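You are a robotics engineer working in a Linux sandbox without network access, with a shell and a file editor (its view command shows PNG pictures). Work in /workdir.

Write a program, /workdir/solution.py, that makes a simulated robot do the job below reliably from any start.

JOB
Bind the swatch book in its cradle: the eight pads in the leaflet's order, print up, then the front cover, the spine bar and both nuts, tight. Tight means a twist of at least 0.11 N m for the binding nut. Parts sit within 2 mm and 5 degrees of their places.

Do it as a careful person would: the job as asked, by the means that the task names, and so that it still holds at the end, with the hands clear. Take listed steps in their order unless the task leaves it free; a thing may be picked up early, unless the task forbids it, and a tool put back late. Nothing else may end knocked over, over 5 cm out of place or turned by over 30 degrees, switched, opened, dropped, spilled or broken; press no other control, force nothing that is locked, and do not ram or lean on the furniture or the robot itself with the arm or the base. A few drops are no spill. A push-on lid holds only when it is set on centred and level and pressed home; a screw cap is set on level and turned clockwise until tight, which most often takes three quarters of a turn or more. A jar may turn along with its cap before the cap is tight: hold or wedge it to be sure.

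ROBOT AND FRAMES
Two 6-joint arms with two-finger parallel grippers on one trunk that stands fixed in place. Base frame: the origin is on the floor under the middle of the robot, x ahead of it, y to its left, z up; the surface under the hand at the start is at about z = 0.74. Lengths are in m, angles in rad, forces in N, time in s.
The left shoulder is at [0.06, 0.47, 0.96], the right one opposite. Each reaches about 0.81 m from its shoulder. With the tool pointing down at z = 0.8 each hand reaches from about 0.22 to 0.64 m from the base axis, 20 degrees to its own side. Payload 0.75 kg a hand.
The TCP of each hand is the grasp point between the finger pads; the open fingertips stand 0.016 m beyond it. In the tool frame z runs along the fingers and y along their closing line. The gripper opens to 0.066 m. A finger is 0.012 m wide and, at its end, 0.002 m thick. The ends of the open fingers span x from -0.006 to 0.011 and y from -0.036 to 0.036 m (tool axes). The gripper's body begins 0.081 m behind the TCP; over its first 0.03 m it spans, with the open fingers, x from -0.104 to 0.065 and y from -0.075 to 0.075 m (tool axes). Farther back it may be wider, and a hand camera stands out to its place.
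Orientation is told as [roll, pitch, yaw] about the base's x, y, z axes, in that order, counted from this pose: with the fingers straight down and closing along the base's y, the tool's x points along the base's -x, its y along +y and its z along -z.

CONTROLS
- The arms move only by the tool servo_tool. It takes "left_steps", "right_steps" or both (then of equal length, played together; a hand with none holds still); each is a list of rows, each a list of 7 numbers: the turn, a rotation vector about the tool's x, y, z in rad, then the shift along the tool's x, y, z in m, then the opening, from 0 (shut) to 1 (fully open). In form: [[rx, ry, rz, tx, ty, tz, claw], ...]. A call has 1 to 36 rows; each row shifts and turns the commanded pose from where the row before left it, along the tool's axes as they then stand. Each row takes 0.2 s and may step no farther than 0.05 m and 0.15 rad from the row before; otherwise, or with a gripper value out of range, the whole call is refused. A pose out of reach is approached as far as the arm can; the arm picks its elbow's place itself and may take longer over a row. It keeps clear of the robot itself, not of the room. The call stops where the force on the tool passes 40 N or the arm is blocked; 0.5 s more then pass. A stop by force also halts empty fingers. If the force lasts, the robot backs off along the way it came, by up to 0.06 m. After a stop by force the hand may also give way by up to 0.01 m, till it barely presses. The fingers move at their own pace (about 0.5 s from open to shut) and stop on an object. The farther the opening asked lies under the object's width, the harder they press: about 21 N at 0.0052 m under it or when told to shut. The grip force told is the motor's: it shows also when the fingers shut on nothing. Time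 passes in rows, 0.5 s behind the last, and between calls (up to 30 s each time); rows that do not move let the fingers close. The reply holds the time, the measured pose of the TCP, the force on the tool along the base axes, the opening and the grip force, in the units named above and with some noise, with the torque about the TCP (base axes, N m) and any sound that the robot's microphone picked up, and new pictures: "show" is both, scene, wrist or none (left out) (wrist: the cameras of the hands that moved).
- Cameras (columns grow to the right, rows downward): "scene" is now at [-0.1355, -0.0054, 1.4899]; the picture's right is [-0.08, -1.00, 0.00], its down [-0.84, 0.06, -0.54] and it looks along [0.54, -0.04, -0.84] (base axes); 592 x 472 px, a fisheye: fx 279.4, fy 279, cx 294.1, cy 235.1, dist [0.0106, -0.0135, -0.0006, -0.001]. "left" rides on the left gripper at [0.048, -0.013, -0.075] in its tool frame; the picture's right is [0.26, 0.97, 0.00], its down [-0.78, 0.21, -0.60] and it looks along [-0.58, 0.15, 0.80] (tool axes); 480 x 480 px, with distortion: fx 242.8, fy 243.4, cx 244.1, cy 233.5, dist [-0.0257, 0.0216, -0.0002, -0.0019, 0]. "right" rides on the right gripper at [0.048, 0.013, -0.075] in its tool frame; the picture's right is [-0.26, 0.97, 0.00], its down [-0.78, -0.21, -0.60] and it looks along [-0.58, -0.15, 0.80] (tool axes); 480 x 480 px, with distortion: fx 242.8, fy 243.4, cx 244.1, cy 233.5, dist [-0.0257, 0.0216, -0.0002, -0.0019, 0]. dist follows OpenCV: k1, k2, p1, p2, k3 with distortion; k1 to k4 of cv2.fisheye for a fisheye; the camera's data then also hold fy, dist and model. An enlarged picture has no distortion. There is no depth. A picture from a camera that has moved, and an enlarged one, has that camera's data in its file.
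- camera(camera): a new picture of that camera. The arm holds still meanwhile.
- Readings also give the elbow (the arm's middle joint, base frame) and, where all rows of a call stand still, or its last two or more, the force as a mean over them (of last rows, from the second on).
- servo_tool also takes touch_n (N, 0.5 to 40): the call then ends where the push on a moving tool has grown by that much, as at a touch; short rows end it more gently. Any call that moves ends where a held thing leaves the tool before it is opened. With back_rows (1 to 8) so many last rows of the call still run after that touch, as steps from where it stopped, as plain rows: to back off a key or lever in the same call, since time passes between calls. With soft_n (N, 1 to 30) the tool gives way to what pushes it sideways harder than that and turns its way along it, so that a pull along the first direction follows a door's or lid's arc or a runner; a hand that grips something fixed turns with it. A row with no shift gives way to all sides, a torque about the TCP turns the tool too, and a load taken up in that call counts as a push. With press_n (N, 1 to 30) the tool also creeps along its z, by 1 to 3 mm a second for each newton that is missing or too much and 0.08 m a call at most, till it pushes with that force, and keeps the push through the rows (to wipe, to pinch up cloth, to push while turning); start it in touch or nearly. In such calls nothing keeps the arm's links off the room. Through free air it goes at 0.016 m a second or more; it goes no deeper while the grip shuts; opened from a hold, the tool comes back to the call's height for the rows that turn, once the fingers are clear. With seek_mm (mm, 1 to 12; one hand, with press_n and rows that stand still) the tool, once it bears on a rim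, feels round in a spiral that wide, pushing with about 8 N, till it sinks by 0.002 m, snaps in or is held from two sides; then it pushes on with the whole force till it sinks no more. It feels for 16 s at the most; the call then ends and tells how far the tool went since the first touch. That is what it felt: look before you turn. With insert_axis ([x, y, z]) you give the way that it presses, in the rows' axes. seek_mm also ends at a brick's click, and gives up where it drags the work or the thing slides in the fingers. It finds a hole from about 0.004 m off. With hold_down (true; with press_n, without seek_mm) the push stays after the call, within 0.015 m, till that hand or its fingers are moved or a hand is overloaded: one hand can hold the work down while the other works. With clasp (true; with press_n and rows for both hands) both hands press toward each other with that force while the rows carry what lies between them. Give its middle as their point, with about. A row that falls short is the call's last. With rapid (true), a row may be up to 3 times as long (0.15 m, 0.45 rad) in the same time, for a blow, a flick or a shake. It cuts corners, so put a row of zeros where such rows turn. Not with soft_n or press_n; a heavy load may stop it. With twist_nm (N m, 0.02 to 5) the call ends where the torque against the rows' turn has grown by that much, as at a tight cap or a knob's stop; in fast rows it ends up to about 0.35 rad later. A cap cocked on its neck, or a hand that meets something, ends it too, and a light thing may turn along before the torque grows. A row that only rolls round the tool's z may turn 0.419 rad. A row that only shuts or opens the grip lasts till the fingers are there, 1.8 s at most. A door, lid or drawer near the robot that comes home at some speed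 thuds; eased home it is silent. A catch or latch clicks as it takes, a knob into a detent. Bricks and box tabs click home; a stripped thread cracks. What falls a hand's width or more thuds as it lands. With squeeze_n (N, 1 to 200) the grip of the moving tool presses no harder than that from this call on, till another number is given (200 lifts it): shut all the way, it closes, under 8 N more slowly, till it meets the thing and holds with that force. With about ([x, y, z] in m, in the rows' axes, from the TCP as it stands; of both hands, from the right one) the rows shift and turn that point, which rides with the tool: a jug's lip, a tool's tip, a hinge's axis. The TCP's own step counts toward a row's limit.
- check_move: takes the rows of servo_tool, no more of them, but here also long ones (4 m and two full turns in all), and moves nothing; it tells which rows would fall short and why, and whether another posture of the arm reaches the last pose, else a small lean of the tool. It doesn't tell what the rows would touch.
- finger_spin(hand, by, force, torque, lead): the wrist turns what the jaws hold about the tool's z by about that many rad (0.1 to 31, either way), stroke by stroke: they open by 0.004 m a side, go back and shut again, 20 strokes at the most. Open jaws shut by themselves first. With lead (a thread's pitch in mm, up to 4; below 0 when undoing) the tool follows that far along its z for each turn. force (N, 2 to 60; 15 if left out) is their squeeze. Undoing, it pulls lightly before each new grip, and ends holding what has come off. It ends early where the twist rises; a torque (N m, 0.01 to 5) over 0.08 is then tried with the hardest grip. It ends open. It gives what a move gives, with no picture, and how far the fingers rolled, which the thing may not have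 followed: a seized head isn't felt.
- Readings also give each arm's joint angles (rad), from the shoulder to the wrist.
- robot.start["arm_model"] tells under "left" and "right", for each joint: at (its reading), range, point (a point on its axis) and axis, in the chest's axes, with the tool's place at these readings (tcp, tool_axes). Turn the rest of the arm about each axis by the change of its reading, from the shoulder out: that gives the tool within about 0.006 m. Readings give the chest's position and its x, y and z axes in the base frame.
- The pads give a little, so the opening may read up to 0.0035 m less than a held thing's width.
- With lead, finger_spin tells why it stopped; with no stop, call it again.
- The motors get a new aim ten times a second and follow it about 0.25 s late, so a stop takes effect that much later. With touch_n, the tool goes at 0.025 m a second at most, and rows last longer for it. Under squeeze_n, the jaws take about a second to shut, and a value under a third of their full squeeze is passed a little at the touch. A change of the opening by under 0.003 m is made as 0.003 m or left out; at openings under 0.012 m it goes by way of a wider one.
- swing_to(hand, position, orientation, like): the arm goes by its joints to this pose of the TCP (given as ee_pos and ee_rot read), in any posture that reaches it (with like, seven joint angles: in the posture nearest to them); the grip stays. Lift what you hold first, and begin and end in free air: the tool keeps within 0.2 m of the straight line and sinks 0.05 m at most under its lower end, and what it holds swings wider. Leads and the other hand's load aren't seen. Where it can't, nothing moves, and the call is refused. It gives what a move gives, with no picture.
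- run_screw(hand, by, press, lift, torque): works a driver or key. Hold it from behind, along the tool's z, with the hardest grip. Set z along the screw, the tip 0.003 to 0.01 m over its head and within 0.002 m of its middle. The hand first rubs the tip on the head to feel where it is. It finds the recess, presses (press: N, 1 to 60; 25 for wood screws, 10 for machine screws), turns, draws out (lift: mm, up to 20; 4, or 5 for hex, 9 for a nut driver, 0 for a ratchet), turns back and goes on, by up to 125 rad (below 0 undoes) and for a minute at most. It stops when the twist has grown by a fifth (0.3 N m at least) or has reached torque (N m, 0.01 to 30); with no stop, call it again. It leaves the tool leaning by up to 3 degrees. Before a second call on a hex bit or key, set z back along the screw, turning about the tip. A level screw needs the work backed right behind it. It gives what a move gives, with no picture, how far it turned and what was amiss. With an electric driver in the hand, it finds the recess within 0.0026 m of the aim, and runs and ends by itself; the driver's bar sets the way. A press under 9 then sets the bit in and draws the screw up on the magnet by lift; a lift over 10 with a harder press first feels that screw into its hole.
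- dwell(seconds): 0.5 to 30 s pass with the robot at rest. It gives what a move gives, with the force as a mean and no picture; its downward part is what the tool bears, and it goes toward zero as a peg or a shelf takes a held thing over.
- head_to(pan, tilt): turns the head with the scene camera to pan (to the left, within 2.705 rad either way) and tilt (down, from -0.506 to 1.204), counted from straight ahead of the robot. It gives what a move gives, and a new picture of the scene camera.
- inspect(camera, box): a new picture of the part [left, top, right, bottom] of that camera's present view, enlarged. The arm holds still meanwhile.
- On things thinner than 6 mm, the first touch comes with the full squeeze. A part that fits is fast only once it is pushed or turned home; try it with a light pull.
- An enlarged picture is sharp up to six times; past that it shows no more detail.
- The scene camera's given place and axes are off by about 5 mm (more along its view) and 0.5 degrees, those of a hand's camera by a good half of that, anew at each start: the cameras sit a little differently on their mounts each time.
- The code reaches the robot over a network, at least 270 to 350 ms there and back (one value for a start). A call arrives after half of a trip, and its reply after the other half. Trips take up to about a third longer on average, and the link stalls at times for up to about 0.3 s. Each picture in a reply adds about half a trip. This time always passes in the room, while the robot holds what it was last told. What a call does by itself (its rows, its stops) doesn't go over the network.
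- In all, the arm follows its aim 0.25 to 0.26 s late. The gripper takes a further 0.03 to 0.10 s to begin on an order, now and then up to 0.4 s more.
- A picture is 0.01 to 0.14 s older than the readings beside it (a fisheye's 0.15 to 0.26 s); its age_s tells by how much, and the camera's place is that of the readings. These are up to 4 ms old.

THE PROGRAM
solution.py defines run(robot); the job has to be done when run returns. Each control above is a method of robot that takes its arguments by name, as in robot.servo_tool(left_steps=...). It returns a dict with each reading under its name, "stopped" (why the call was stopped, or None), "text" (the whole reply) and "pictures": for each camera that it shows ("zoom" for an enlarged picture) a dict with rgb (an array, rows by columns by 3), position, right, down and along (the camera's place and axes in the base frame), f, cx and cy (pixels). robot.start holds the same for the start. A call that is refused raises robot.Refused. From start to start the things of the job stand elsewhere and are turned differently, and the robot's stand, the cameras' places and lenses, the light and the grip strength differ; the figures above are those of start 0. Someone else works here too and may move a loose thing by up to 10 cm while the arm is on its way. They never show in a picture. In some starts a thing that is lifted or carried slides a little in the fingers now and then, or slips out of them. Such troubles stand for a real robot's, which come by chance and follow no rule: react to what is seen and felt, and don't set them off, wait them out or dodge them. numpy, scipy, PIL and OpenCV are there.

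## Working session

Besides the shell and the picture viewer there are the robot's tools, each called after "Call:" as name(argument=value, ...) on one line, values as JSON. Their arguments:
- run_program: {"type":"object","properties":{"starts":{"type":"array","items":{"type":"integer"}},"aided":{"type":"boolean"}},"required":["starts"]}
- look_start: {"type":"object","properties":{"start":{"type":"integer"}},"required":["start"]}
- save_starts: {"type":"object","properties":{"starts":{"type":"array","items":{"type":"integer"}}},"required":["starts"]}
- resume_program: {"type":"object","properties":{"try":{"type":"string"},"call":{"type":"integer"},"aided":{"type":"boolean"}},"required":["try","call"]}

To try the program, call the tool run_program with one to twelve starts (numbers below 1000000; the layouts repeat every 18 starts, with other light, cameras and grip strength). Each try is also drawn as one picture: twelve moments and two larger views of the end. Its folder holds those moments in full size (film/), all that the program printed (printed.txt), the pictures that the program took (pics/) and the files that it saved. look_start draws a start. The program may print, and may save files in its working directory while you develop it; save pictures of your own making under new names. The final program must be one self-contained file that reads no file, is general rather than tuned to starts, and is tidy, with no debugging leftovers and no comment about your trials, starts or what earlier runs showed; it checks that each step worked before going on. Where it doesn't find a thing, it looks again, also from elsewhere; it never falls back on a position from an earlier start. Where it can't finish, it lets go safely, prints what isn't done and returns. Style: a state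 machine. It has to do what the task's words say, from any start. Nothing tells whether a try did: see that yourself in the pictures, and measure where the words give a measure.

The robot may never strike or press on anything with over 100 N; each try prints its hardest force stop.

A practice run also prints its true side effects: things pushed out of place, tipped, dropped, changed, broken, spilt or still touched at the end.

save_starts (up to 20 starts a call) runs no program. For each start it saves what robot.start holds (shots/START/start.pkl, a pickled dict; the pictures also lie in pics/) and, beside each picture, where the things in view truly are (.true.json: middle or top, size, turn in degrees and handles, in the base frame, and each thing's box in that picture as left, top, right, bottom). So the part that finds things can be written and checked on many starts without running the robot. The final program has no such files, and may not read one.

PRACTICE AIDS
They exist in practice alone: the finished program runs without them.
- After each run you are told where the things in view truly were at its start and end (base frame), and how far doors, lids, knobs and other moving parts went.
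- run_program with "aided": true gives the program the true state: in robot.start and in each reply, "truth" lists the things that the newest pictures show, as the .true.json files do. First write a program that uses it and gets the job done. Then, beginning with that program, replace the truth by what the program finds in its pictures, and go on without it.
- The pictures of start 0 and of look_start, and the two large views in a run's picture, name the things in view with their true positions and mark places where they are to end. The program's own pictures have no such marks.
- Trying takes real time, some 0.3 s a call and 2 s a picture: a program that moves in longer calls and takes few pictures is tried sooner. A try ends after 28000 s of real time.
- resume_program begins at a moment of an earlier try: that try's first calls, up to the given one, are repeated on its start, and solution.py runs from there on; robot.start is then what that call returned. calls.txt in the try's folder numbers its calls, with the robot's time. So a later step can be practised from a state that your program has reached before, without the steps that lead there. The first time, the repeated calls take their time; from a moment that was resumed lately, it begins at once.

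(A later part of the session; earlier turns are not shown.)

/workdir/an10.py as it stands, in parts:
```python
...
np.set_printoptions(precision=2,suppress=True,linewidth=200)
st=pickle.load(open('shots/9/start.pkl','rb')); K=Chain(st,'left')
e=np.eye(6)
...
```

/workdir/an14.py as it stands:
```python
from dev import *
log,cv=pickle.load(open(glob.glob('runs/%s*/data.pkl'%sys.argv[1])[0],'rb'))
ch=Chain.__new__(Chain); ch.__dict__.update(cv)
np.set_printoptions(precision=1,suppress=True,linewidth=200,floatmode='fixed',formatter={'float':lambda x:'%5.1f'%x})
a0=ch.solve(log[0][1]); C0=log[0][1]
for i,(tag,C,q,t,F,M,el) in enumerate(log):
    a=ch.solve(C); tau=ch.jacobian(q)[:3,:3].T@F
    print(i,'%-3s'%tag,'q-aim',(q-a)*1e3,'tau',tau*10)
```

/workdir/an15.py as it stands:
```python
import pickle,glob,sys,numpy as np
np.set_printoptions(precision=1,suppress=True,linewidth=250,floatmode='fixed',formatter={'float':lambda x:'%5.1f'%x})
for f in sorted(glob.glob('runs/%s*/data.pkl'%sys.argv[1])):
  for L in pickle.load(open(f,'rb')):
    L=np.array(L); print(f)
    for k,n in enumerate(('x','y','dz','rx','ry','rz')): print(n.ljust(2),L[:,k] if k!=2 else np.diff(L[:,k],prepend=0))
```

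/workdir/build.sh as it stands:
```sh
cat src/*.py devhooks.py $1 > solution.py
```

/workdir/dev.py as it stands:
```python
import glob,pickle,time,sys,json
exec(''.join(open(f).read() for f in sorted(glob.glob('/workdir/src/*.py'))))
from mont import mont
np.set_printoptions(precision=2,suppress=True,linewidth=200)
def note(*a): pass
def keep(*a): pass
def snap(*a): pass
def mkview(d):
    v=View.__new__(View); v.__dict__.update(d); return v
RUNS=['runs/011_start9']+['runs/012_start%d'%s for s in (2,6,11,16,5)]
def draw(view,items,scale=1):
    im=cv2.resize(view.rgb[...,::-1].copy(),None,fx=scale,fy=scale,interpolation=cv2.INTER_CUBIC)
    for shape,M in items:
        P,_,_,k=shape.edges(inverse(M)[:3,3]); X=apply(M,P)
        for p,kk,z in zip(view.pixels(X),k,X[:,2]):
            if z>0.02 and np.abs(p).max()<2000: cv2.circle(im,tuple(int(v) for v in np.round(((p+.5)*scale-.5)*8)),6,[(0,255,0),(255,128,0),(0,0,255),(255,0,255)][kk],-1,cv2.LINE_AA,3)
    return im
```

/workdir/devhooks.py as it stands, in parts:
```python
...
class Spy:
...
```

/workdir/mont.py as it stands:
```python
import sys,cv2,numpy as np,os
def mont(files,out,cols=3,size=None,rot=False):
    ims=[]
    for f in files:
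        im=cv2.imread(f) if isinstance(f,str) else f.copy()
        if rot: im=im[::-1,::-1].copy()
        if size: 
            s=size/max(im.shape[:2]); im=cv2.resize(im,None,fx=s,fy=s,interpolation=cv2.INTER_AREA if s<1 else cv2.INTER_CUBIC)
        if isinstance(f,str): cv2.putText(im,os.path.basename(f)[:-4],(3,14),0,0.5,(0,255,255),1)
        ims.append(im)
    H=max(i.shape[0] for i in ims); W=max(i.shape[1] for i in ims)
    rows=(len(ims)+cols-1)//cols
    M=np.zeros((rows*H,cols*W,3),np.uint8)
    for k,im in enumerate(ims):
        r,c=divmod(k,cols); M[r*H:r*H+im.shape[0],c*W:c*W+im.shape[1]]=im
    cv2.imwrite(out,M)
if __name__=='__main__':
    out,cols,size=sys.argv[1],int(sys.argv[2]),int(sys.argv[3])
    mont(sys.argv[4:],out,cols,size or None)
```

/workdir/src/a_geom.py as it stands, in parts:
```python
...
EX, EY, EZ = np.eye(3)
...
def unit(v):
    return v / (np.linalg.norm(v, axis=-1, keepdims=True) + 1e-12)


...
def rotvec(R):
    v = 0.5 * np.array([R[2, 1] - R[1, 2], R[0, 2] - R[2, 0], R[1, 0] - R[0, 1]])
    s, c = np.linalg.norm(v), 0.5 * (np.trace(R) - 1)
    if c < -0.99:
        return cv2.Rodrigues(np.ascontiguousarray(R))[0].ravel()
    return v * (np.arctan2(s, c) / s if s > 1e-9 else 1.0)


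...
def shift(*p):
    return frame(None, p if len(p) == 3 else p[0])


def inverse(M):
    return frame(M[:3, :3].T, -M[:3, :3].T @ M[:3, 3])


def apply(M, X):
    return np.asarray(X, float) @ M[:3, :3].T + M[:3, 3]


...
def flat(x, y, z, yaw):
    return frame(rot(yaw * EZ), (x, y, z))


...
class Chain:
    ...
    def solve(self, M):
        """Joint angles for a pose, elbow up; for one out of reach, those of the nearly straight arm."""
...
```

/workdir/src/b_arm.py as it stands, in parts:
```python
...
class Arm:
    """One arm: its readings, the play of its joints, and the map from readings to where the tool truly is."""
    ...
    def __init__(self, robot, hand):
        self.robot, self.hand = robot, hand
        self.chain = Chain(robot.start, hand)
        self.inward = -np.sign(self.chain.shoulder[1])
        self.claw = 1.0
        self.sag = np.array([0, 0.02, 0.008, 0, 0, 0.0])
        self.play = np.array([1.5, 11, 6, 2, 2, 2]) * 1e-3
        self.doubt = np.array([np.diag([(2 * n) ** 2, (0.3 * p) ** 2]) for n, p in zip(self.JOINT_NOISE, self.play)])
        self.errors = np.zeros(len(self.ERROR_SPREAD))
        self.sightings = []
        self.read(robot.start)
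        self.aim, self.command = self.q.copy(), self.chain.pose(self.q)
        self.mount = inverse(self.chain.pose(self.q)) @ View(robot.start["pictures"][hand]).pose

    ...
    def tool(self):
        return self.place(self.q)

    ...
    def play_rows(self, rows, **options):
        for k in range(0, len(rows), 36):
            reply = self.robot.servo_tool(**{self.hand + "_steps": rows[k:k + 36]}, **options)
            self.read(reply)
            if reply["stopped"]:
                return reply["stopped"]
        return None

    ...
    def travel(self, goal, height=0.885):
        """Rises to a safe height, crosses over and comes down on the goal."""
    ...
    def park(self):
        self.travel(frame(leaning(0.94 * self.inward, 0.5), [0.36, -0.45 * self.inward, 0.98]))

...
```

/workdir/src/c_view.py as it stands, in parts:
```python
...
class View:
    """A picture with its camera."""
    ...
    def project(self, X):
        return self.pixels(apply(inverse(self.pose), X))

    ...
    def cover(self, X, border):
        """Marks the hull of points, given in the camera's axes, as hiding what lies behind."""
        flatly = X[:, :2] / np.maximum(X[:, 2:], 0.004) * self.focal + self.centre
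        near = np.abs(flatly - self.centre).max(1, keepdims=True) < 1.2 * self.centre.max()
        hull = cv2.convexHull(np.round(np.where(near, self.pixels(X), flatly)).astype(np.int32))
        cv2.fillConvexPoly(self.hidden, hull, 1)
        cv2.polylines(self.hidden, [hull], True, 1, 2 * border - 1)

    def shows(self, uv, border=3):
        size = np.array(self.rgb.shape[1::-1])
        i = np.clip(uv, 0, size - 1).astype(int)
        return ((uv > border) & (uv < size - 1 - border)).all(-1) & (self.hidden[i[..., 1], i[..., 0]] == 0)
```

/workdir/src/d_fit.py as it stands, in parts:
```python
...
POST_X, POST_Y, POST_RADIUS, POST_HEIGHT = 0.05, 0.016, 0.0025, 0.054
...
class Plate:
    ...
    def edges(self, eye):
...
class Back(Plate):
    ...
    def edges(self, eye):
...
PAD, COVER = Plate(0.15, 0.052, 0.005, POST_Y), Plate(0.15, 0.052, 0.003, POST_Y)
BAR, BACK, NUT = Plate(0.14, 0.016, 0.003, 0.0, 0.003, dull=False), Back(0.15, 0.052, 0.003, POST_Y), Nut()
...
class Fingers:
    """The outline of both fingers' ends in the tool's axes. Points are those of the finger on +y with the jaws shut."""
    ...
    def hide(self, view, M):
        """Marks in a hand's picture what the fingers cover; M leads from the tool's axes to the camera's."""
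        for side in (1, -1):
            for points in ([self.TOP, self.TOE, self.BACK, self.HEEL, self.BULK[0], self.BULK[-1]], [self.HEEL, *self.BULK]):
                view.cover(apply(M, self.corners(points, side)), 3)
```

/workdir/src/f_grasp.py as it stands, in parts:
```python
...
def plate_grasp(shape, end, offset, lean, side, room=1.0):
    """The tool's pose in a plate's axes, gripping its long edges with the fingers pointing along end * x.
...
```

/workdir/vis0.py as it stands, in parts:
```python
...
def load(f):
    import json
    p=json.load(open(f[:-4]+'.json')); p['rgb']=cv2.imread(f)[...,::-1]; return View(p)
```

```bash
cd /workdir; python3 an14.py 020
```

```text
0 k   q-aim [  3.0   6.3 -12.8  -1.5   9.7   4.4] tau [ 10.6   7.9  24.7]
1 k   q-aim [  2.4   7.0 -13.3   1.6  10.0   4.4] tau [ -1.9  -9.9  -9.6]
2 k   q-aim [  2.2   6.8 -10.2   0.5   6.2   1.1] tau [  2.3   0.0   4.4]
3 k   q-aim [  1.9   7.5 -12.7   1.2  11.3   2.3] tau [  5.9  -0.1   9.3]
4 k   q-aim [  1.6   8.6 -16.2   1.3  13.2   2.4] tau [ 15.2  14.7  32.5]
5 k   q-aim [  1.4   9.3 -17.2   0.8  10.0   2.4] tau [  0.6  -6.1  -4.0]
6 k   q-aim [  1.4   9.2 -15.4   0.8  10.9   9.5] tau [ -4.9 -14.8 -17.6]
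7 k   q-aim [  1.7   9.6  -5.3   1.9   2.8   1.2] tau [ -1.5  -4.2  -6.3]
8 k   q-aim [  1.4   9.7  -5.7   1.8   5.3   6.3] tau [  3.8   3.8   7.3]
9 k   q-aim [  1.5   9.7  -6.6   1.9   7.5   8.4] tau [  3.5   4.5   9.8]
10 k3  q-aim [  1.0   9.8 -15.4   0.7  12.5   8.2] tau [  6.3   4.5  15.0]
11 k3  q-aim [  1.0  10.4  -5.2   0.8   5.9  -0.6] tau [ -6.9 -11.2 -19.8]
12 k3  q-aim [  0.7   9.9  -5.7   0.6   6.3   6.3] tau [  3.6   6.1   9.8]
13 k3  q-aim [  0.8  10.1  -6.5   0.4   5.8   8.0] tau [  4.3   5.0  11.6]
14 k3  q-aim [  0.9  10.4 -17.4  -1.3  10.8   4.3] tau [ -4.5 -15.5 -16.9]
15 k3  q-aim [  0.8  11.0  -7.6   0.3   8.1   4.3] tau [ -2.2  -5.8  -8.7]
16 j4  q-aim [  0.9  10.4  -6.0   0.7   3.2   6.3] tau [ -5.8 -13.1 -20.5]
17 j4  q-aim [  0.5  11.0  -9.4   1.4   9.5   2.3] tau [  0.8   0.7   3.4]
18 j4  q-aim [  0.2  10.8  -9.3   1.5   8.9   2.6] tau [ -0.8  -1.7  -2.7]
19 j4  q-aim [  0.2  10.9  -9.5   1.1   5.7   8.1] tau [  2.2   1.4   4.2]
20 j4  q-aim [  0.2  10.9  -9.5   0.5   4.6   2.4] tau [  3.2  -1.2   1.0]
21 j4  q-aim [  0.4  10.7  -6.0   0.8   2.1   2.2] tau [  0.9   2.0   1.5]
22 j4  q-aim [  0.4  10.5  -8.5   1.4   6.1   6.2] tau [ 10.8  15.3  25.7]
23 j4  q-aim [  0.0  11.0  -5.3   1.3   1.9   1.0] tau [ -7.5 -13.3 -22.1]
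24 j4  q-aim [  0.0  10.9  -6.8   1.3   5.6   4.0] tau [  6.7  11.0  19.0]
25 j4  q-aim [  0.1  11.1  -7.0   0.5   2.4   2.4] tau [ -3.6  -9.3 -13.1]
26 j4  q-aim [ -0.3  10.7 -15.8   0.2   8.6  11.1] tau [  5.1   5.3  14.2]
27 j4  q-aim [ -0.0  11.2 -10.8   1.2   6.4   4.2] tau [ -7.7 -14.5 -22.6]
28 j4  q-aim [ -0.3  11.0 -10.6  -0.1   9.4   9.0] tau [  2.8   2.1   4.2]
29 j4  q-aim [ -0.3  11.2  -8.9  -0.0   4.8   6.1] tau [ -7.0 -16.4 -24.1]
30 j4  q-aim [  0.3  10.7  -9.2  -1.7   6.9   4.5] tau [  4.6   6.6  12.6]
31 j4  q-aim [ -0.2  11.3 -13.1   1.1   8.9   6.1] tau [ -2.0  -4.8  -3.6]
32 j4  q-aim [ -0.0  11.3 -11.2   1.1   4.8   8.1] tau [ -3.7  -8.5 -11.4]
33 j4  q-aim [  0.1  11.5  -4.2   1.5   2.4   6.2] tau [ -3.7  -4.4  -9.3]
34 j4  q-aim [  0.0  11.1  -5.4   0.3   7.1   8.3] tau [  9.0  17.3  26.5]
35 j4  q-aim [  0.2  11.3  -0.7   0.2   0.9   2.3] tau [ -8.9 -12.7 -26.6]
36 j3  q-aim [  0.1  10.8  -5.0  -0.7   6.3   2.6] tau [  5.1  10.4  15.7]
37 j3  q-aim [  0.1  10.7  -5.2  -2.6   6.8  13.0] tau [ -3.7  -3.6  -6.0]
38 j3  q-aim [  0.3  10.6  -5.2  -0.4   3.8   4.0] tau [  2.1   6.5   8.2]
39 j3  q-aim [  0.4  10.4  -6.0  -2.5   5.6   9.3] tau [  6.9  12.9  21.0]
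40 j3  q-aim [  0.3  10.8  -8.1  -1.6   7.6   4.4] tau [  6.7   9.5  13.3]
41 j3  q-aim [  0.3  11.0  -8.5  -1.6   5.7   6.4] tau [ -5.2  -6.7 -11.7]
42 j3  q-aim [  0.5  10.5  -8.9  -3.3   9.4   9.4] tau [  6.2   9.6  16.9]
43 j3  q-aim [  0.3  11.1 -11.0  -2.4   7.7   9.3] tau [  6.7   8.1  15.0]
44 j3  q-aim [  0.3  11.0 -11.8  -4.4   7.4   8.2] tau [  6.9   7.3  15.9]
45 j3  q-aim [  0.7  11.5 -13.0  -4.5   9.3  15.3] tau [  5.8   5.0   9.9]
46 j3  q-aim [  0.3  11.5  -6.5  -2.2   2.3   4.5] tau [ -4.1  -2.3  -8.3]
47 j3  q-aim [  0.2  11.6 -10.8  -0.8   7.6  11.1] tau [ -6.5 -12.6 -19.5]
48 j3  q-aim [  0.1  11.0 -10.5  -3.6   7.7   9.3] tau [  6.5  10.2  17.4]
49 j3  q-aim [  0.2  11.9 -11.8  -1.8   6.1   8.3] tau [ -7.7 -12.2 -18.7]
50 j3  q-aim [  0.1  11.4  -8.3   0.1   5.3   8.0] tau [ -3.1  -0.6  -4.0]
51 j3  q-aim [  0.2  11.6  -9.0  -0.6   7.9   4.4] tau [  2.4   2.7   6.0]
52 j3  q-aim [  0.2  11.5  -4.2   1.3   0.3   2.1] tau [ -2.4  -4.6 -12.4]
53 j3  q-aim [ -0.1  10.8  -8.2   1.6   7.6   1.2] tau [  7.3  10.4  19.8]
54 j3  q-aim [ -0.3  11.6  -9.7   1.1   6.3   4.4] tau [  1.7   3.7   5.8]
55 j3  q-aim [ -0.4  11.6  -9.8   1.6   5.8   4.4] tau [  1.4  -0.9  -0.7]
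56 j0  q-aim [ -1.7  11.5  -9.2   1.3   7.5   6.2] tau [ -3.9  -7.6 -11.5]
57 j0  q-aim [ -2.6  11.9  -5.9   1.5   3.1  -0.8] tau [ -5.7  -6.5 -11.7]
58 j0  q-aim [ -2.8  11.6  -9.2   0.1   7.4   9.3] tau [  2.7   6.6  10.4]
59 j0  q-aim [ -3.0  12.4 -10.1   0.6   7.9   8.2] tau [  5.9   8.9  16.2]
60 j0  q-aim [ -3.9  12.9  -6.6   1.5   5.7   2.1] tau [ -9.1 -12.2 -24.1]
61 j0  q-aim [ -3.2  11.8  -5.8   1.4   7.4   4.1] tau [  1.9   8.6  12.4]
62 j0  q-aim [ -3.3  11.5 -15.0   1.1  13.0   9.2] tau [  3.7   5.5  11.5]
63 j0  q-aim [ -4.1  12.1 -14.8   1.7  10.0   4.3] tau [ -3.8  -7.4 -10.1]
64 j0  q-aim [ -3.1  12.6 -11.8   3.3   8.6  -0.9] tau [ -6.9 -13.0 -20.1]
65 j0  q-aim [ -4.1  12.1 -11.4   1.7  11.3   4.1] tau [  9.1  13.7  23.5]
66 j0  q-aim [ -2.8  12.4 -13.5   1.6  13.1   4.3] tau [ -4.2  -8.7 -14.0]
67 j0  q-aim [ -1.0  12.1 -12.9   0.7   9.6   6.3] tau [  4.3   6.7  11.5]
68 j0  q-aim [  0.2  12.6 -13.4   0.4  11.0   2.3] tau [  2.4  -1.8   1.9]
69 j0  q-aim [  1.5  12.1 -12.2   0.4  11.7   9.1] tau [  0.5  -2.0   0.4]
70 j0  q-aim [  2.7  12.5 -13.1  -0.0  10.0   4.1] tau [ -2.7  -6.3  -8.5]
71 j0  q-aim [  2.4  12.2 -12.4   1.7   9.6   4.2] tau [ -4.6 -13.3 -19.8]
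72 j0  q-aim [  2.8  13.0 -12.7   1.5   9.6   1.5] tau [ -1.8  -5.3  -5.7]
73 j0  q-aim [  3.8  12.2 -10.5   2.1   5.2   4.4] tau [ -4.3 -12.0 -15.7]
74 j0  q-aim [  4.0  12.6  -5.9   0.4   2.6   1.2] tau [ -0.8   1.1  -3.0]
75 j0  q-aim [  2.7  11.7  -6.5  -1.3   3.9   8.3] tau [ -4.0  -4.4  -9.4]
76 j2  q-aim [  1.9  11.4  -7.5   1.5   5.2   2.0] tau [ -2.8  -8.8 -13.9]
77 j2  q-aim [  2.0  11.5 -10.7   0.4  10.3   8.1] tau [  2.7   4.1   7.0]
78 j2  q-aim [  1.3  11.4  -6.1   1.6   2.4  -0.9] tau [  0.3   0.1  -2.1]
79 j2  q-aim [  1.5  11.3 -12.5   1.7   7.3   1.1] tau [ -3.4  -9.1 -11.6]
80 j2  q-aim [  1.3  11.4 -11.1   0.6   9.0   4.6] tau [  7.0   8.7  15.9]
81 j2  q-aim [  1.0  12.1  -9.5   1.6   8.3   6.1] tau [  8.6  12.1  20.4]
82 j2  q-aim [  0.9  12.5  -6.9   0.8   2.5   2.5] tau [ -3.3  -1.7  -6.0]
83 j2  q-aim [  0.9  12.3 -12.9   0.7   8.1   9.3] tau [ -2.3  -5.9  -6.3]
84 j2  q-aim [  0.9  12.6  -9.5   1.7   2.7   4.5] tau [ -5.1  -7.8 -12.4]
85 j2  q-aim [  0.5  12.1  -7.7   1.6   0.8  -0.8] tau [ -0.5  -2.9  -7.1]
86 j2  q-aim [  0.7  12.3  -5.8   1.6   5.5   8.3] tau [  4.3  11.8  15.7]
87 j2  q-aim [  0.8  12.1  -3.6   1.5   3.3   4.2] tau [  4.1  10.9  15.2]
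88 j2  q-aim [  0.7  12.4  -3.2   0.7   6.1   2.5] tau [  7.2  15.2  22.8]
89 j2  q-aim [  0.3  12.2  -7.5   0.3   3.9   6.2] tau [  1.7   7.3   8.8]
90 j2  q-aim [  0.3  11.6  -6.5   0.2   6.1   4.5] tau [  4.2  11.6  14.1]
91 j2  q-aim [  0.5  12.5 -18.3  -1.3  13.0  15.2] tau [ 10.9  15.6  30.7]
92 j2  q-aim [  0.5  12.2 -13.8   0.6   7.9   2.2] tau [ -1.5  -7.1  -7.4]
93 j2  q-aim [  0.3  11.9 -13.4   0.3   8.0   6.0] tau [ -0.7  -4.1  -3.2]
94 j2  q-aim [  0.1  11.8 -16.5   1.3  13.4   2.3] tau [ -5.0 -13.3 -16.6]
95 j2  q-aim [  0.3  11.7 -12.8   1.4  11.3   6.1] tau [ -1.1  -2.5   1.9]
```

```bash
cd /workdir; cat > e12.py <<'E'

def run(robot):
    robot=Spy(robot); log=[]
    arms=[Arm(robot,'right'),Arm(robot,'left')]
    for a in arms: a.park()
    def move(arm,d,n=1):
        rows=[]
        for k in range(n):
            t=np.round(arm.command[:3,:3].T@d/n,4); arm.command=arm.command@shift(t); rows.append([0,0,0,*t.tolist(),1.0])
        arm.play_rows(rows); arm.aim=arm.chain.solve(arm.command)
    for arm,(x,y),off,lean,side in ((arms[0],(.518,-.01),.03,35,0),(arms[0],(.618,-.06),.058,43,8),(arms[1],(.568,.04),.04,39,5)):
      for ctl in (0,1):
        goal=flat(x,y,.875,-np.pi/2); G=goal@plate_grasp(PAD,-arm.inward,off,np.radians(lean),np.radians(side)); goal=goal@shift(0,POST_Y,0)
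        arm.travel(G,0.92); dz=.003
        part=inverse(G)@goal; L=[]
        r=unit((G[:3,3]-.2*G[:3,2]-arm.chain.shoulder)*[1,1,0]); t=np.cross(EZ,r)
        print(arm.hand,'bend',arm.q[2]-arm.chain.crook)
        for i in range(int(.085/dz)):
            P=arm.tool@part; e=(P-goal)[:3,3]; w=rotvec(P[:3,:3]@goal[:3,:3].T); L.append(np.r_[e@r,e@t,e[2],w@r,w@t,w[2]]*1e3)
            move(arm,-dz*EZ+ctl*(r*np.clip(-.4*e@r,-.12*dz,.5*dz)-t*.6*(e@t)))
        log.append(L); arm.park()
    pickle.dump(log,open('data.pkl','wb'))
E
sh build.sh e12.py; sed -i "s/('x','y','dz','rx','ry','rz')/('r','t','dz','wr','wt','wz')/" an15.py
```

```text
(no output)
```

Call:
run_program(starts=[9])

```text
start 9: the program ran to its end; ended at 266 s after 182 calls; force stops 0; side effects: none; picture: runs/021_start9/film.png
truly, at the start (base frame, m): purple swatch pad middle [0.49, -0.215, 0.76], turned -98.0 degrees; blue swatch pad middle [0.416, 0.187, 0.76], turned -89.0 degrees; green swatch pad middle [0.584, 0.191, 0.76], turned -89.0 degrees; yellow swatch pad middle [0.324, -0.19, 0.76], turned -98.0 degrees; orange swatch pad middle [0.332, 0.185, 0.76], turned -89.0 degrees; red swatch pad middle [0.573, -0.227, 0.76], turned -98.0 degrees; pink swatch pad middle [0.5, 0.189, 0.76], turned -89.0 degrees; white swatch pad middle [0.407, -0.203, 0.76], turned -98.0 degrees; front cover middle [0.314, 0.007, 0.759], turned -105.0 degrees; spine bar middle [0.397, -0.015, 0.759], turned -105.0 degrees; binding nut middle [0.387, -0.334, 0.746], turned 117.0 degrees; binding nut middle [0.503, -0.373, 0.746], turned 95.0 degrees; cover rest middle [0.353, -0.003, 0.749], turned -105.0 degrees; pad rest middle [0.458, 0.188, 0.749], turned -89.0 degrees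; back cover middle [0.518, -0.01, 0.791], turned -90.0 degrees; pad rest middle [0.449, -0.209, 0.749], turned -98.0 degrees
truly, at the end (base frame, m): purple swatch pad middle [0.49, -0.215, 0.76], turned -98.0 degrees; blue swatch pad middle [0.416, 0.187, 0.76], turned -89.0 degrees; green swatch pad middle [0.584, 0.191, 0.76], turned -89.0 degrees; yellow swatch pad middle [0.324, -0.19, 0.76], turned -98.0 degrees; orange swatch pad middle [0.332, 0.185, 0.76], turned -89.0 degrees; red swatch pad middle [0.573, -0.227, 0.76], turned -98.0 degrees; pink swatch pad middle [0.5, 0.189, 0.76], turned -89.0 degrees; white swatch pad middle [0.407, -0.203, 0.76], turned -98.0 degrees; front cover middle [0.314, 0.007, 0.759], turned -105.0 degrees; spine bar middle [0.397, -0.015, 0.759], turned -105.0 degrees; binding nut middle [0.387, -0.334, 0.746], turned 117.0 degrees; binding nut middle [0.503, -0.373, 0.746], turned 95.0 degrees; yellow t-shirt middle [0.508, 0.658, 0.753], its own corners (two of the hem, then the upper outer ends) [[0.302, 0.792, 0.742], [0.441, 0.493, 0.744], [0.535, 0.533, 0.741], [0.646, 0.878, 0.742]], the middle of its top edge [0.636, 0.587, 0.742], 58% lying open; pad rest middle [0.449, -0.209, 0.749], turned -98.0 degrees; pad rest middle [0.458, 0.188, 0.749], turned -89.0 degrees
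right bend 0.7880754728424099
right bend 0.7870830835337456
right bend 0.5860950452403065
right bend 0.6039875943197406
left bend 0.7690859102572296
left bend 0.7595719004650509
```

```bash
cd /workdir; python3 an15.py 021
```

```text
runs/021_start9/data.pkl
r  [  2.5   2.3   2.2   2.0   2.5   2.5   2.3   2.0   1.5   2.0   1.7   2.6   2.3   1.9   2.5   2.4   2.8   2.2   2.3   1.2   2.4   2.4   2.3   2.4   1.2   1.1   1.3   1.4]
t  [ -0.1   0.0   0.6   0.9   0.6   0.5   0.8   0.8   0.9   0.7   0.7   0.8   1.3   1.1   1.1   1.3   1.1   1.3   1.4   1.3   1.0   1.5   1.3   1.3   1.3   1.3   1.6   1.6]
dz [  3.0  -3.5  -2.6  -4.4  -1.4  -3.2  -3.3  -4.6  -2.5  -3.3  -3.2  -1.9  -2.7  -3.8  -1.4  -3.9  -2.6  -3.5  -2.0  -5.9  -1.7  -1.5  -3.1  -3.7  -6.1  -3.9  -2.1  -3.0]
wr [ -8.9  -8.3  -6.4  -5.6  -7.2  -7.8  -7.4  -7.4  -6.3  -6.8  -7.8  -7.3  -6.3  -5.9  -6.3  -5.6  -6.1  -6.2  -6.7  -6.1  -7.0  -5.8  -6.5  -6.7  -6.2  -5.7  -5.7  -4.8]
wt [ -6.3  -5.4  -4.7  -0.8  -4.4  -4.5  -5.1  -0.2  -2.5  -2.6  -0.3  -4.4  -5.2  -2.1  -4.9  -3.0  -4.4  -3.3  -5.1   2.9  -1.7  -4.4  -4.2  -4.8   2.9   4.2   3.5   3.5]
wz [ -2.3  -2.7  -1.4  -1.9  -4.0  -2.6  -1.3  -2.2  -1.6  -3.7  -2.6  -2.5  -1.1  -1.3  -1.3  -2.5  -2.2  -2.3  -0.4  -0.9  -2.3  -0.9  -0.7  -1.4  -1.7  -2.5  -2.0  -1.8]
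runs/021_start9/data.pkl
r  [  0.5   0.5  -0.0   0.1   0.4   0.3   0.3  -0.4   0.3   0.5   0.7  -0.1  -0.0  -0.3  -0.7   0.1  -0.3   0.4   0.9   0.8   0.4   0.0  -0.3  -0.0  -0.7  -1.3  -2.4  -2.7]
t  [  1.4   1.4   1.5   1.2   1.5   0.2  -1.1  -1.5  -1.7  -1.8  -1.6  -0.7  -0.0   0.2   0.3   0.5   0.6   0.8   0.6   0.7   0.9   0.9   1.2   1.0   0.8   0.1  -0.1  -0.0]
dz [  1.1  -3.3  -2.7  -3.4  -2.7  -3.0  -2.6  -4.3  -1.8  -3.1  -2.5  -2.8  -3.4  -4.8  -4.4  -1.4  -3.3  -2.5  -1.6  -3.7  -2.6  -2.7  -3.7  -2.3  -2.9  -5.3  -6.1  -3.0]
wr [ -3.5  -3.1  -3.1  -3.2  -3.5  -4.9  -3.6  -4.3  -4.7  -3.8  -3.8  -4.0  -3.5  -3.4  -2.4  -3.4  -2.6  -3.8  -3.1  -5.1  -3.7  -3.6  -3.6  -2.9  -2.4  -2.3  -2.6  -1.9]
wt [  3.2   1.8   1.9   3.5   2.1   2.6   2.3   4.7   2.8   2.5   1.6   1.5   3.5   6.6  10.5   5.9   7.8   4.3   1.8   1.1   2.4   2.6   3.9   2.4   2.4   6.9  14.8  16.5]
wz [  4.1   3.9   6.1   6.8   7.4   7.0   6.2   5.0   1.7   2.5   0.9   0.3  -0.9  -0.3  -0.4  -0.1   2.2   2.5   2.0   4.2   4.4   4.7   5.8   5.4   8.4   7.3   6.3   6.2]
runs/021_start9/data.pkl
r  [  2.6   2.2   1.9   1.9   2.0   2.1   1.9   1.5   1.8   1.1   1.7   2.2   1.3   1.1   1.0   0.3   0.7   0.9   0.8   0.9   0.8  -0.3  -1.0  -0.5  -0.2  -0.7  -0.3  -0.0]
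t  [ -0.9  -0.8  -0.7  -0.5  -0.5  -0.4  -0.4  -0.3  -0.3  -0.3  -0.2  -0.0  -0.1   0.1   0.3   0.3   0.5   0.2   0.3   0.3   0.5   0.7   0.8   0.8   0.9   0.8   0.9   0.8]
dz [  0.2  -2.7  -2.9  -4.1  -2.8  -2.7  -2.7  -4.4  -1.6  -4.1  -1.8  -1.8  -3.6  -2.5  -2.6  -6.4  -1.0  -4.4  -3.2  -2.6  -2.6  -6.1  -4.2  -1.7  -3.2  -3.3  -2.8  -2.3]
wr [ -5.6  -4.0  -4.4  -4.9  -4.1  -3.9  -4.7  -4.5  -5.1  -5.1  -5.2  -3.8  -3.8  -2.8  -3.3  -4.0  -3.0  -3.5  -4.5  -4.5  -4.5  -4.6  -4.5  -3.5  -4.6  -3.0  -3.4  -2.9]
wt [  2.2   2.7   2.0   2.6   4.9   3.8   2.8   5.0   2.8   5.9   2.7   1.2   3.1   3.2   2.7   8.5   5.3   6.4   6.3   6.7   5.1  12.0  15.1  12.7  11.2  13.8  13.0  11.4]
wz [ -7.5  -8.1  -7.9  -7.0  -7.9  -7.7  -6.4  -7.3  -7.0  -6.7  -7.5  -8.3  -7.6  -7.9  -7.2  -6.4  -6.3  -7.8  -6.8  -7.2  -5.2  -5.3  -4.3  -4.6  -5.1  -4.8  -6.0  -6.3]
runs/021_start9/data.pkl
r  [ -0.0   0.1   0.4   0.4  -0.4  -1.2  -1.6  -1.7  -1.9  -0.9  -0.2   0.1   0.4   1.9   1.1   1.3   1.8   1.1   0.4   0.3   0.6   0.4   0.6   0.5   0.4  -1.3  -0.7  -2.0]
t  [  0.2   0.6   0.5   0.7   0.6   0.8   0.6   0.7   0.9   0.7  -0.1   0.0   0.1  -0.5  -0.2  -0.2  -0.2  -0.2  -0.2  -0.6  -0.7  -0.6  -0.8  -0.6  -0.7  -0.5   0.6   0.6]
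dz [  2.6  -1.6  -3.7  -2.5  -5.6  -3.3  -5.6  -3.7  -4.2  -3.9  -2.1  -2.7  -2.6  -0.3  -4.6  -1.8  -0.0  -2.5  -3.2  -4.2  -1.9  -4.4  -1.6  -2.8  -2.6  -7.7  -1.8  -5.8]
wr [ -6.1  -3.9  -4.0  -3.8  -4.2  -5.2  -4.7  -5.5  -4.8  -5.3  -4.9  -4.3  -3.4  -5.0  -3.5  -3.5  -3.7  -3.2  -3.7  -4.8  -4.6  -3.5  -4.2  -3.0  -3.3  -3.3  -2.7  -3.5]
wt [  0.6  -1.3  -0.7  -0.8   1.1   4.1   9.4  11.0  14.2  14.1  13.8  11.9  10.8   1.4   7.5   3.4  -0.5  -0.2  -1.5   1.3  -0.7   1.7  -1.6  -0.6  -1.1   8.8   5.0  11.8]
wz [ -1.6   1.0   0.1   1.3   0.3   3.3   2.7   3.8   5.5   5.5   3.4   5.7   5.2   3.9   3.5   3.5   3.1   3.5   3.7   2.3   2.3   1.1   0.8  -1.6  -1.4  -0.9  -1.1   0.2]
runs/021_start9/data.pkl
r  [  1.0   1.5   1.6   2.1   2.2   2.7   2.5   2.4   2.0   1.7   2.3   2.2   2.5   2.4   2.5   2.9   2.9   3.1   3.0   3.2   2.9   2.3   1.8   2.1   1.6   2.5   1.3   0.9]
t  [ -3.8  -3.7  -3.8  -3.7  -3.7  -3.9  -3.7  -3.5  -3.7  -3.7  -3.8  -3.5  -3.8  -3.7  -3.9  -3.7  -3.9  -3.9  -4.0  -3.9  -4.1  -4.8  -5.2  -5.0  -5.3  -5.0  -5.1  -5.3]
dz [  4.9  -4.1  -3.2  -3.5  -2.9  -2.6  -2.7  -3.8  -3.2  -5.1  -1.6  -2.5  -2.6  -4.0  -2.2  -3.2  -3.2  -3.0  -3.1  -2.6  -2.5  -4.0  -3.4  -3.4  -4.3  -1.4  -5.3  -3.9]
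wr [ 11.8  10.3  10.8  10.5   9.7   9.7   9.4  10.0  10.4  11.3   9.9  10.4   9.2   9.6   9.4   8.9  10.3   9.9   9.4   8.6  10.1  10.4   9.9  10.1   9.8   9.5  10.1   9.2]
wt [ -5.3  -5.3  -4.9  -6.5  -5.4  -6.0  -5.4  -4.5  -5.7  -1.4  -5.6  -4.6  -5.2  -4.7  -4.5  -4.9  -5.4  -6.2  -4.6  -5.1  -6.4  -2.9  -2.0  -2.1   1.2  -3.6   3.7   5.4]
wz [  1.3   3.4   2.5   2.9   2.6   3.3   4.6   4.8   3.1   2.4   4.8   5.3   5.0   4.6   4.6   5.3   4.8   4.6   4.9   5.3   4.8   5.4   2.8   4.4   3.8   4.9   5.3   3.9]
runs/021_start9/data.pkl
r  [ -0.5  -0.3  -0.5  -0.8  -0.7  -1.0  -0.6  -0.6  -0.4   0.9   1.1   1.2   1.4   1.3   0.3   0.3   0.3   0.7   0.6   0.5   0.3  -0.2  -1.4  -1.7  -2.4  -2.3  -1.4  -0.8]
t  [ -3.1  -3.4  -0.7  -1.1  -0.6  -0.2   0.1   0.2   0.3   0.5   0.7   0.4   0.5   0.5   0.6   0.4   0.6   0.8   0.5   0.4   0.4   0.0  -0.1  -0.5  -0.6  -0.9  -1.2  -1.5]
dz [ -1.1  -3.1  -2.7  -4.2  -2.6  -5.2  -2.9  -2.6  -2.8  -1.9  -2.4  -3.0  -2.1  -3.5  -2.9  -2.6  -3.1  -2.6  -3.2  -3.1  -2.9  -3.3  -5.6  -3.3  -5.6  -3.2  -3.6  -2.0]
wr [  5.3   5.5   5.1   6.0   4.3   4.9   4.4   4.4   5.3   5.2   5.6   5.3   4.0   4.9   4.1   4.2   4.1   3.9   4.6   3.5   4.9   5.0   4.4   5.1   4.5   5.3   5.1   4.0]
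wt [ 12.5  10.9  10.7  14.1  12.6  17.3  17.9  18.0  17.3  12.5  11.9  12.8  11.2  11.0  12.2  10.9  10.4  10.9  11.5  12.5  11.1  11.1  18.0  19.4  25.7  26.8  26.1  26.1]
wz [ -2.0  -3.1  -4.3  -5.5  -4.5  -5.2  -4.6  -4.6  -5.2  -3.4  -3.2  -2.7  -0.5  -1.4  -1.1  -2.1  -1.6   1.0   0.2   0.0   1.6   1.1   1.3   0.1   0.7   0.0  -2.3  -2.4]
```

```bash
cd /workdir; ls runs/015_start9/dev | tr '\n' ' '; python3 mont.py tmp/m.png 2 760 runs/015_start9/dev/0054_*book.jpg runs/015_start9/dev/0090_*laid.jpg runs/015_start9/dev/0107*hover.jpg
```

```text
0000.ckpt 0007.ckpt 0030_001_book.jpg 0030_002_book.jpg 0054_003_book.jpg 0054_004_book.jpg 0055.ckpt 0057_005_above.jpg 0063_006_down.jpg 0066.ckpt 0066_007_held.jpg 0068_008_held.jpg 0081_009_hover.jpg 0083_010_held.jpg 0090.ckpt 0090_011_laid.jpg 0091.ckpt 0093_012_above.jpg 0097_013_down.jpg 0101.ckpt 0101_014_held.jpg 0103_015_held.jpg 0107_016_hover.jpg 0109_017_held.jpg 0116_018_laid.jpg 
```

View /workdir/tmp/m.png

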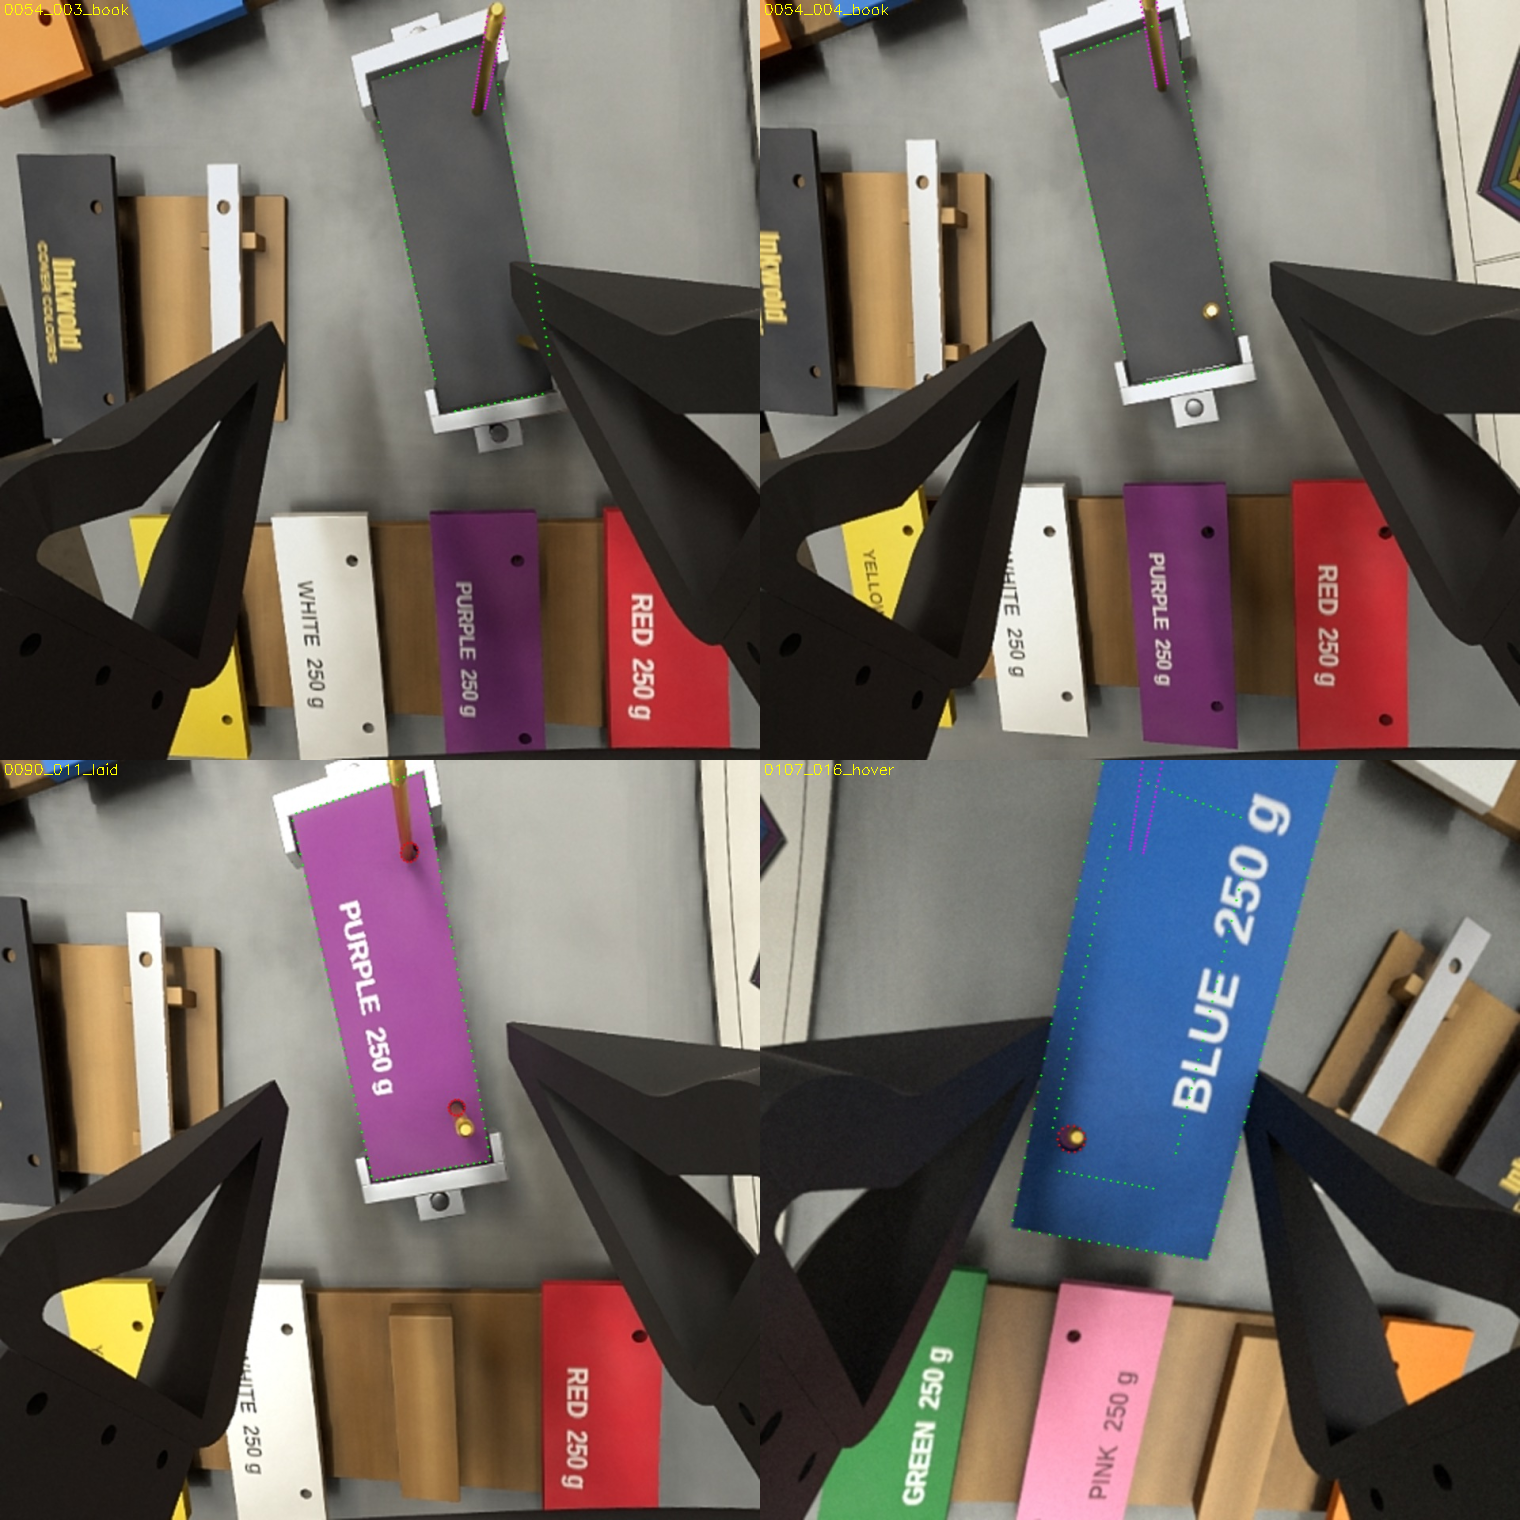

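```bash
cd /workdir; cat > t9.py <<'E'
from dev import *
st=pickle.load(open('shots/9/start.pkl','rb'))
class R: start=st
book=flat(.518,-.01,.765,-np.pi/2)
for hand in ('left','right'):
  arm=Arm(R,hand)
  for shape,off,lean,side in ((PAD,.03,33,0),(PAD,.058,43,8),(BAR,.052,35,0)):
    g=plate_grasp(shape,-arm.inward,off,np.radians(lean),np.radians(side)); out=[]
    for dx in (.035,.05,.065):
      for dy in (-.04,-.02,0,.02,.04):
        for dz in (.02,.04):
          M=shift(-dx,-arm.inward*dy,0)@book@shift(0,POST_Y-shape.hole_y,POST_HEIGHT+dz+shape.thickness)
          v=View(st['pictures'][hand]); v.pose=M@g@arm.mount; Fingers(shape.width).hide(v,inverse(arm.mount))
          v.cover(apply(inverse(v.pose)@M,[[a*shape.length/2,b*shape.width/2,z] for a in(1,-1) for b in (1,-1) for z in (0,-.005)]),3)
          vis=lambda P: v.shows(v.project(apply(book,P))).mean()
          near,far=PAD.holes[::-1] if arm.inward>0 else PAD.holes
          col=lambda f:f+np.linspace(.01,.054,10)[:,None]*EZ
          P=PAD.edges(np.array([0,0,1.]))[0]
          s=(vis(near[None]+.054*EZ),vis(far[None]+.054*EZ),vis(col(near)),vis(col(far)),vis(P),vis(P+.04*EZ))
          out.append((sum(s),dx,dy,dz,np.array(s)))
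    print(hand,off,lean,side)
    for o in sorted(out,key=lambda o:-o[0])[:4]: print('   ',o[1:])
E
python3 t9.py
```

```text
left 0.03 33 0
    (0.065, -0.04, 0.02, array([0.  , 1.  , 0.  , 1.  , 0.52, 0.54]))
    (0.065, 0.04, 0.04, array([1.  , 0.  , 1.  , 0.2 , 0.42, 0.43]))
    (0.065, -0.02, 0.02, array([0.  , 1.  , 0.  , 1.  , 0.53, 0.51]))
    (0.065, -0.02, 0.04, array([0.  , 1.  , 0.  , 1.  , 0.39, 0.58]))
left 0.058 43 8
    (0.05, 0.02, 0.04, array([1.  , 1.  , 0.4 , 1.  , 0.35, 0.39]))
    (0.05, 0.04, 0.04, array([1.  , 0.  , 1.  , 0.7 , 0.48, 0.37]))
    (0.035, 0.02, 0.04, array([1.  , 1.  , 0.3 , 0.7 , 0.2 , 0.35]))
    (0.065, 0.04, 0.04, array([1.  , 0.  , 1.  , 0.6 , 0.53, 0.35]))
left 0.052 35 0
    (0.05, 0, 0.04, array([1.  , 1.  , 0.3 , 1.  , 0.62, 0.56]))
    (0.065, 0, 0.04, array([1.  , 0.  , 1.  , 0.8 , 0.68, 0.58]))
    (0.05, 0.02, 0.04, array([1.  , 0.  , 1.  , 0.5 , 0.79, 0.49]))
    (0.065, 0.02, 0.04, array([1.  , 0.  , 1.  , 0.4 , 0.77, 0.52]))
right 0.03 33 0
    (0.065, -0.04, 0.02, array([0.  , 1.  , 0.  , 1.  , 0.54, 0.53]))
    (0.065, -0.02, 0.02, array([0.  , 1.  , 0.  , 1.  , 0.56, 0.49]))
    (0.065, 0.04, 0.04, array([1.  , 0.  , 1.  , 0.2 , 0.42, 0.42]))
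    (0.065, -0.02, 0.04, array([0.  , 1.  , 0.  , 1.  , 0.39, 0.56]))
right 0.058 43 8
    (0.05, 0.02, 0.04, array([1.  , 1.  , 0.4 , 1.  , 0.34, 0.37]))
    (0.05, 0.04, 0.04, array([1.  , 0.  , 1.  , 0.7 , 0.46, 0.37]))
    (0.035, 0.02, 0.04, array([1.  , 1.  , 0.2 , 0.8 , 0.19, 0.33]))
    (0.065, 0.04, 0.04, array([1.  , 0.  , 1.  , 0.6 , 0.52, 0.34]))
right 0.052 35 0
    (0.05, 0, 0.04, array([1.  , 1.  , 0.3 , 1.  , 0.62, 0.53]))
    (0.065, 0, 0.04, array([1.  , 0.  , 0.9 , 0.8 , 0.66, 0.54]))
    (0.05, 0.02, 0.04, array([1.  , 0.  , 1.  , 0.5 , 0.79, 0.48]))
    (0.065, 0.02, 0.04, array([1.  , 0.  , 1.  , 0.4 , 0.76, 0.47]))
```

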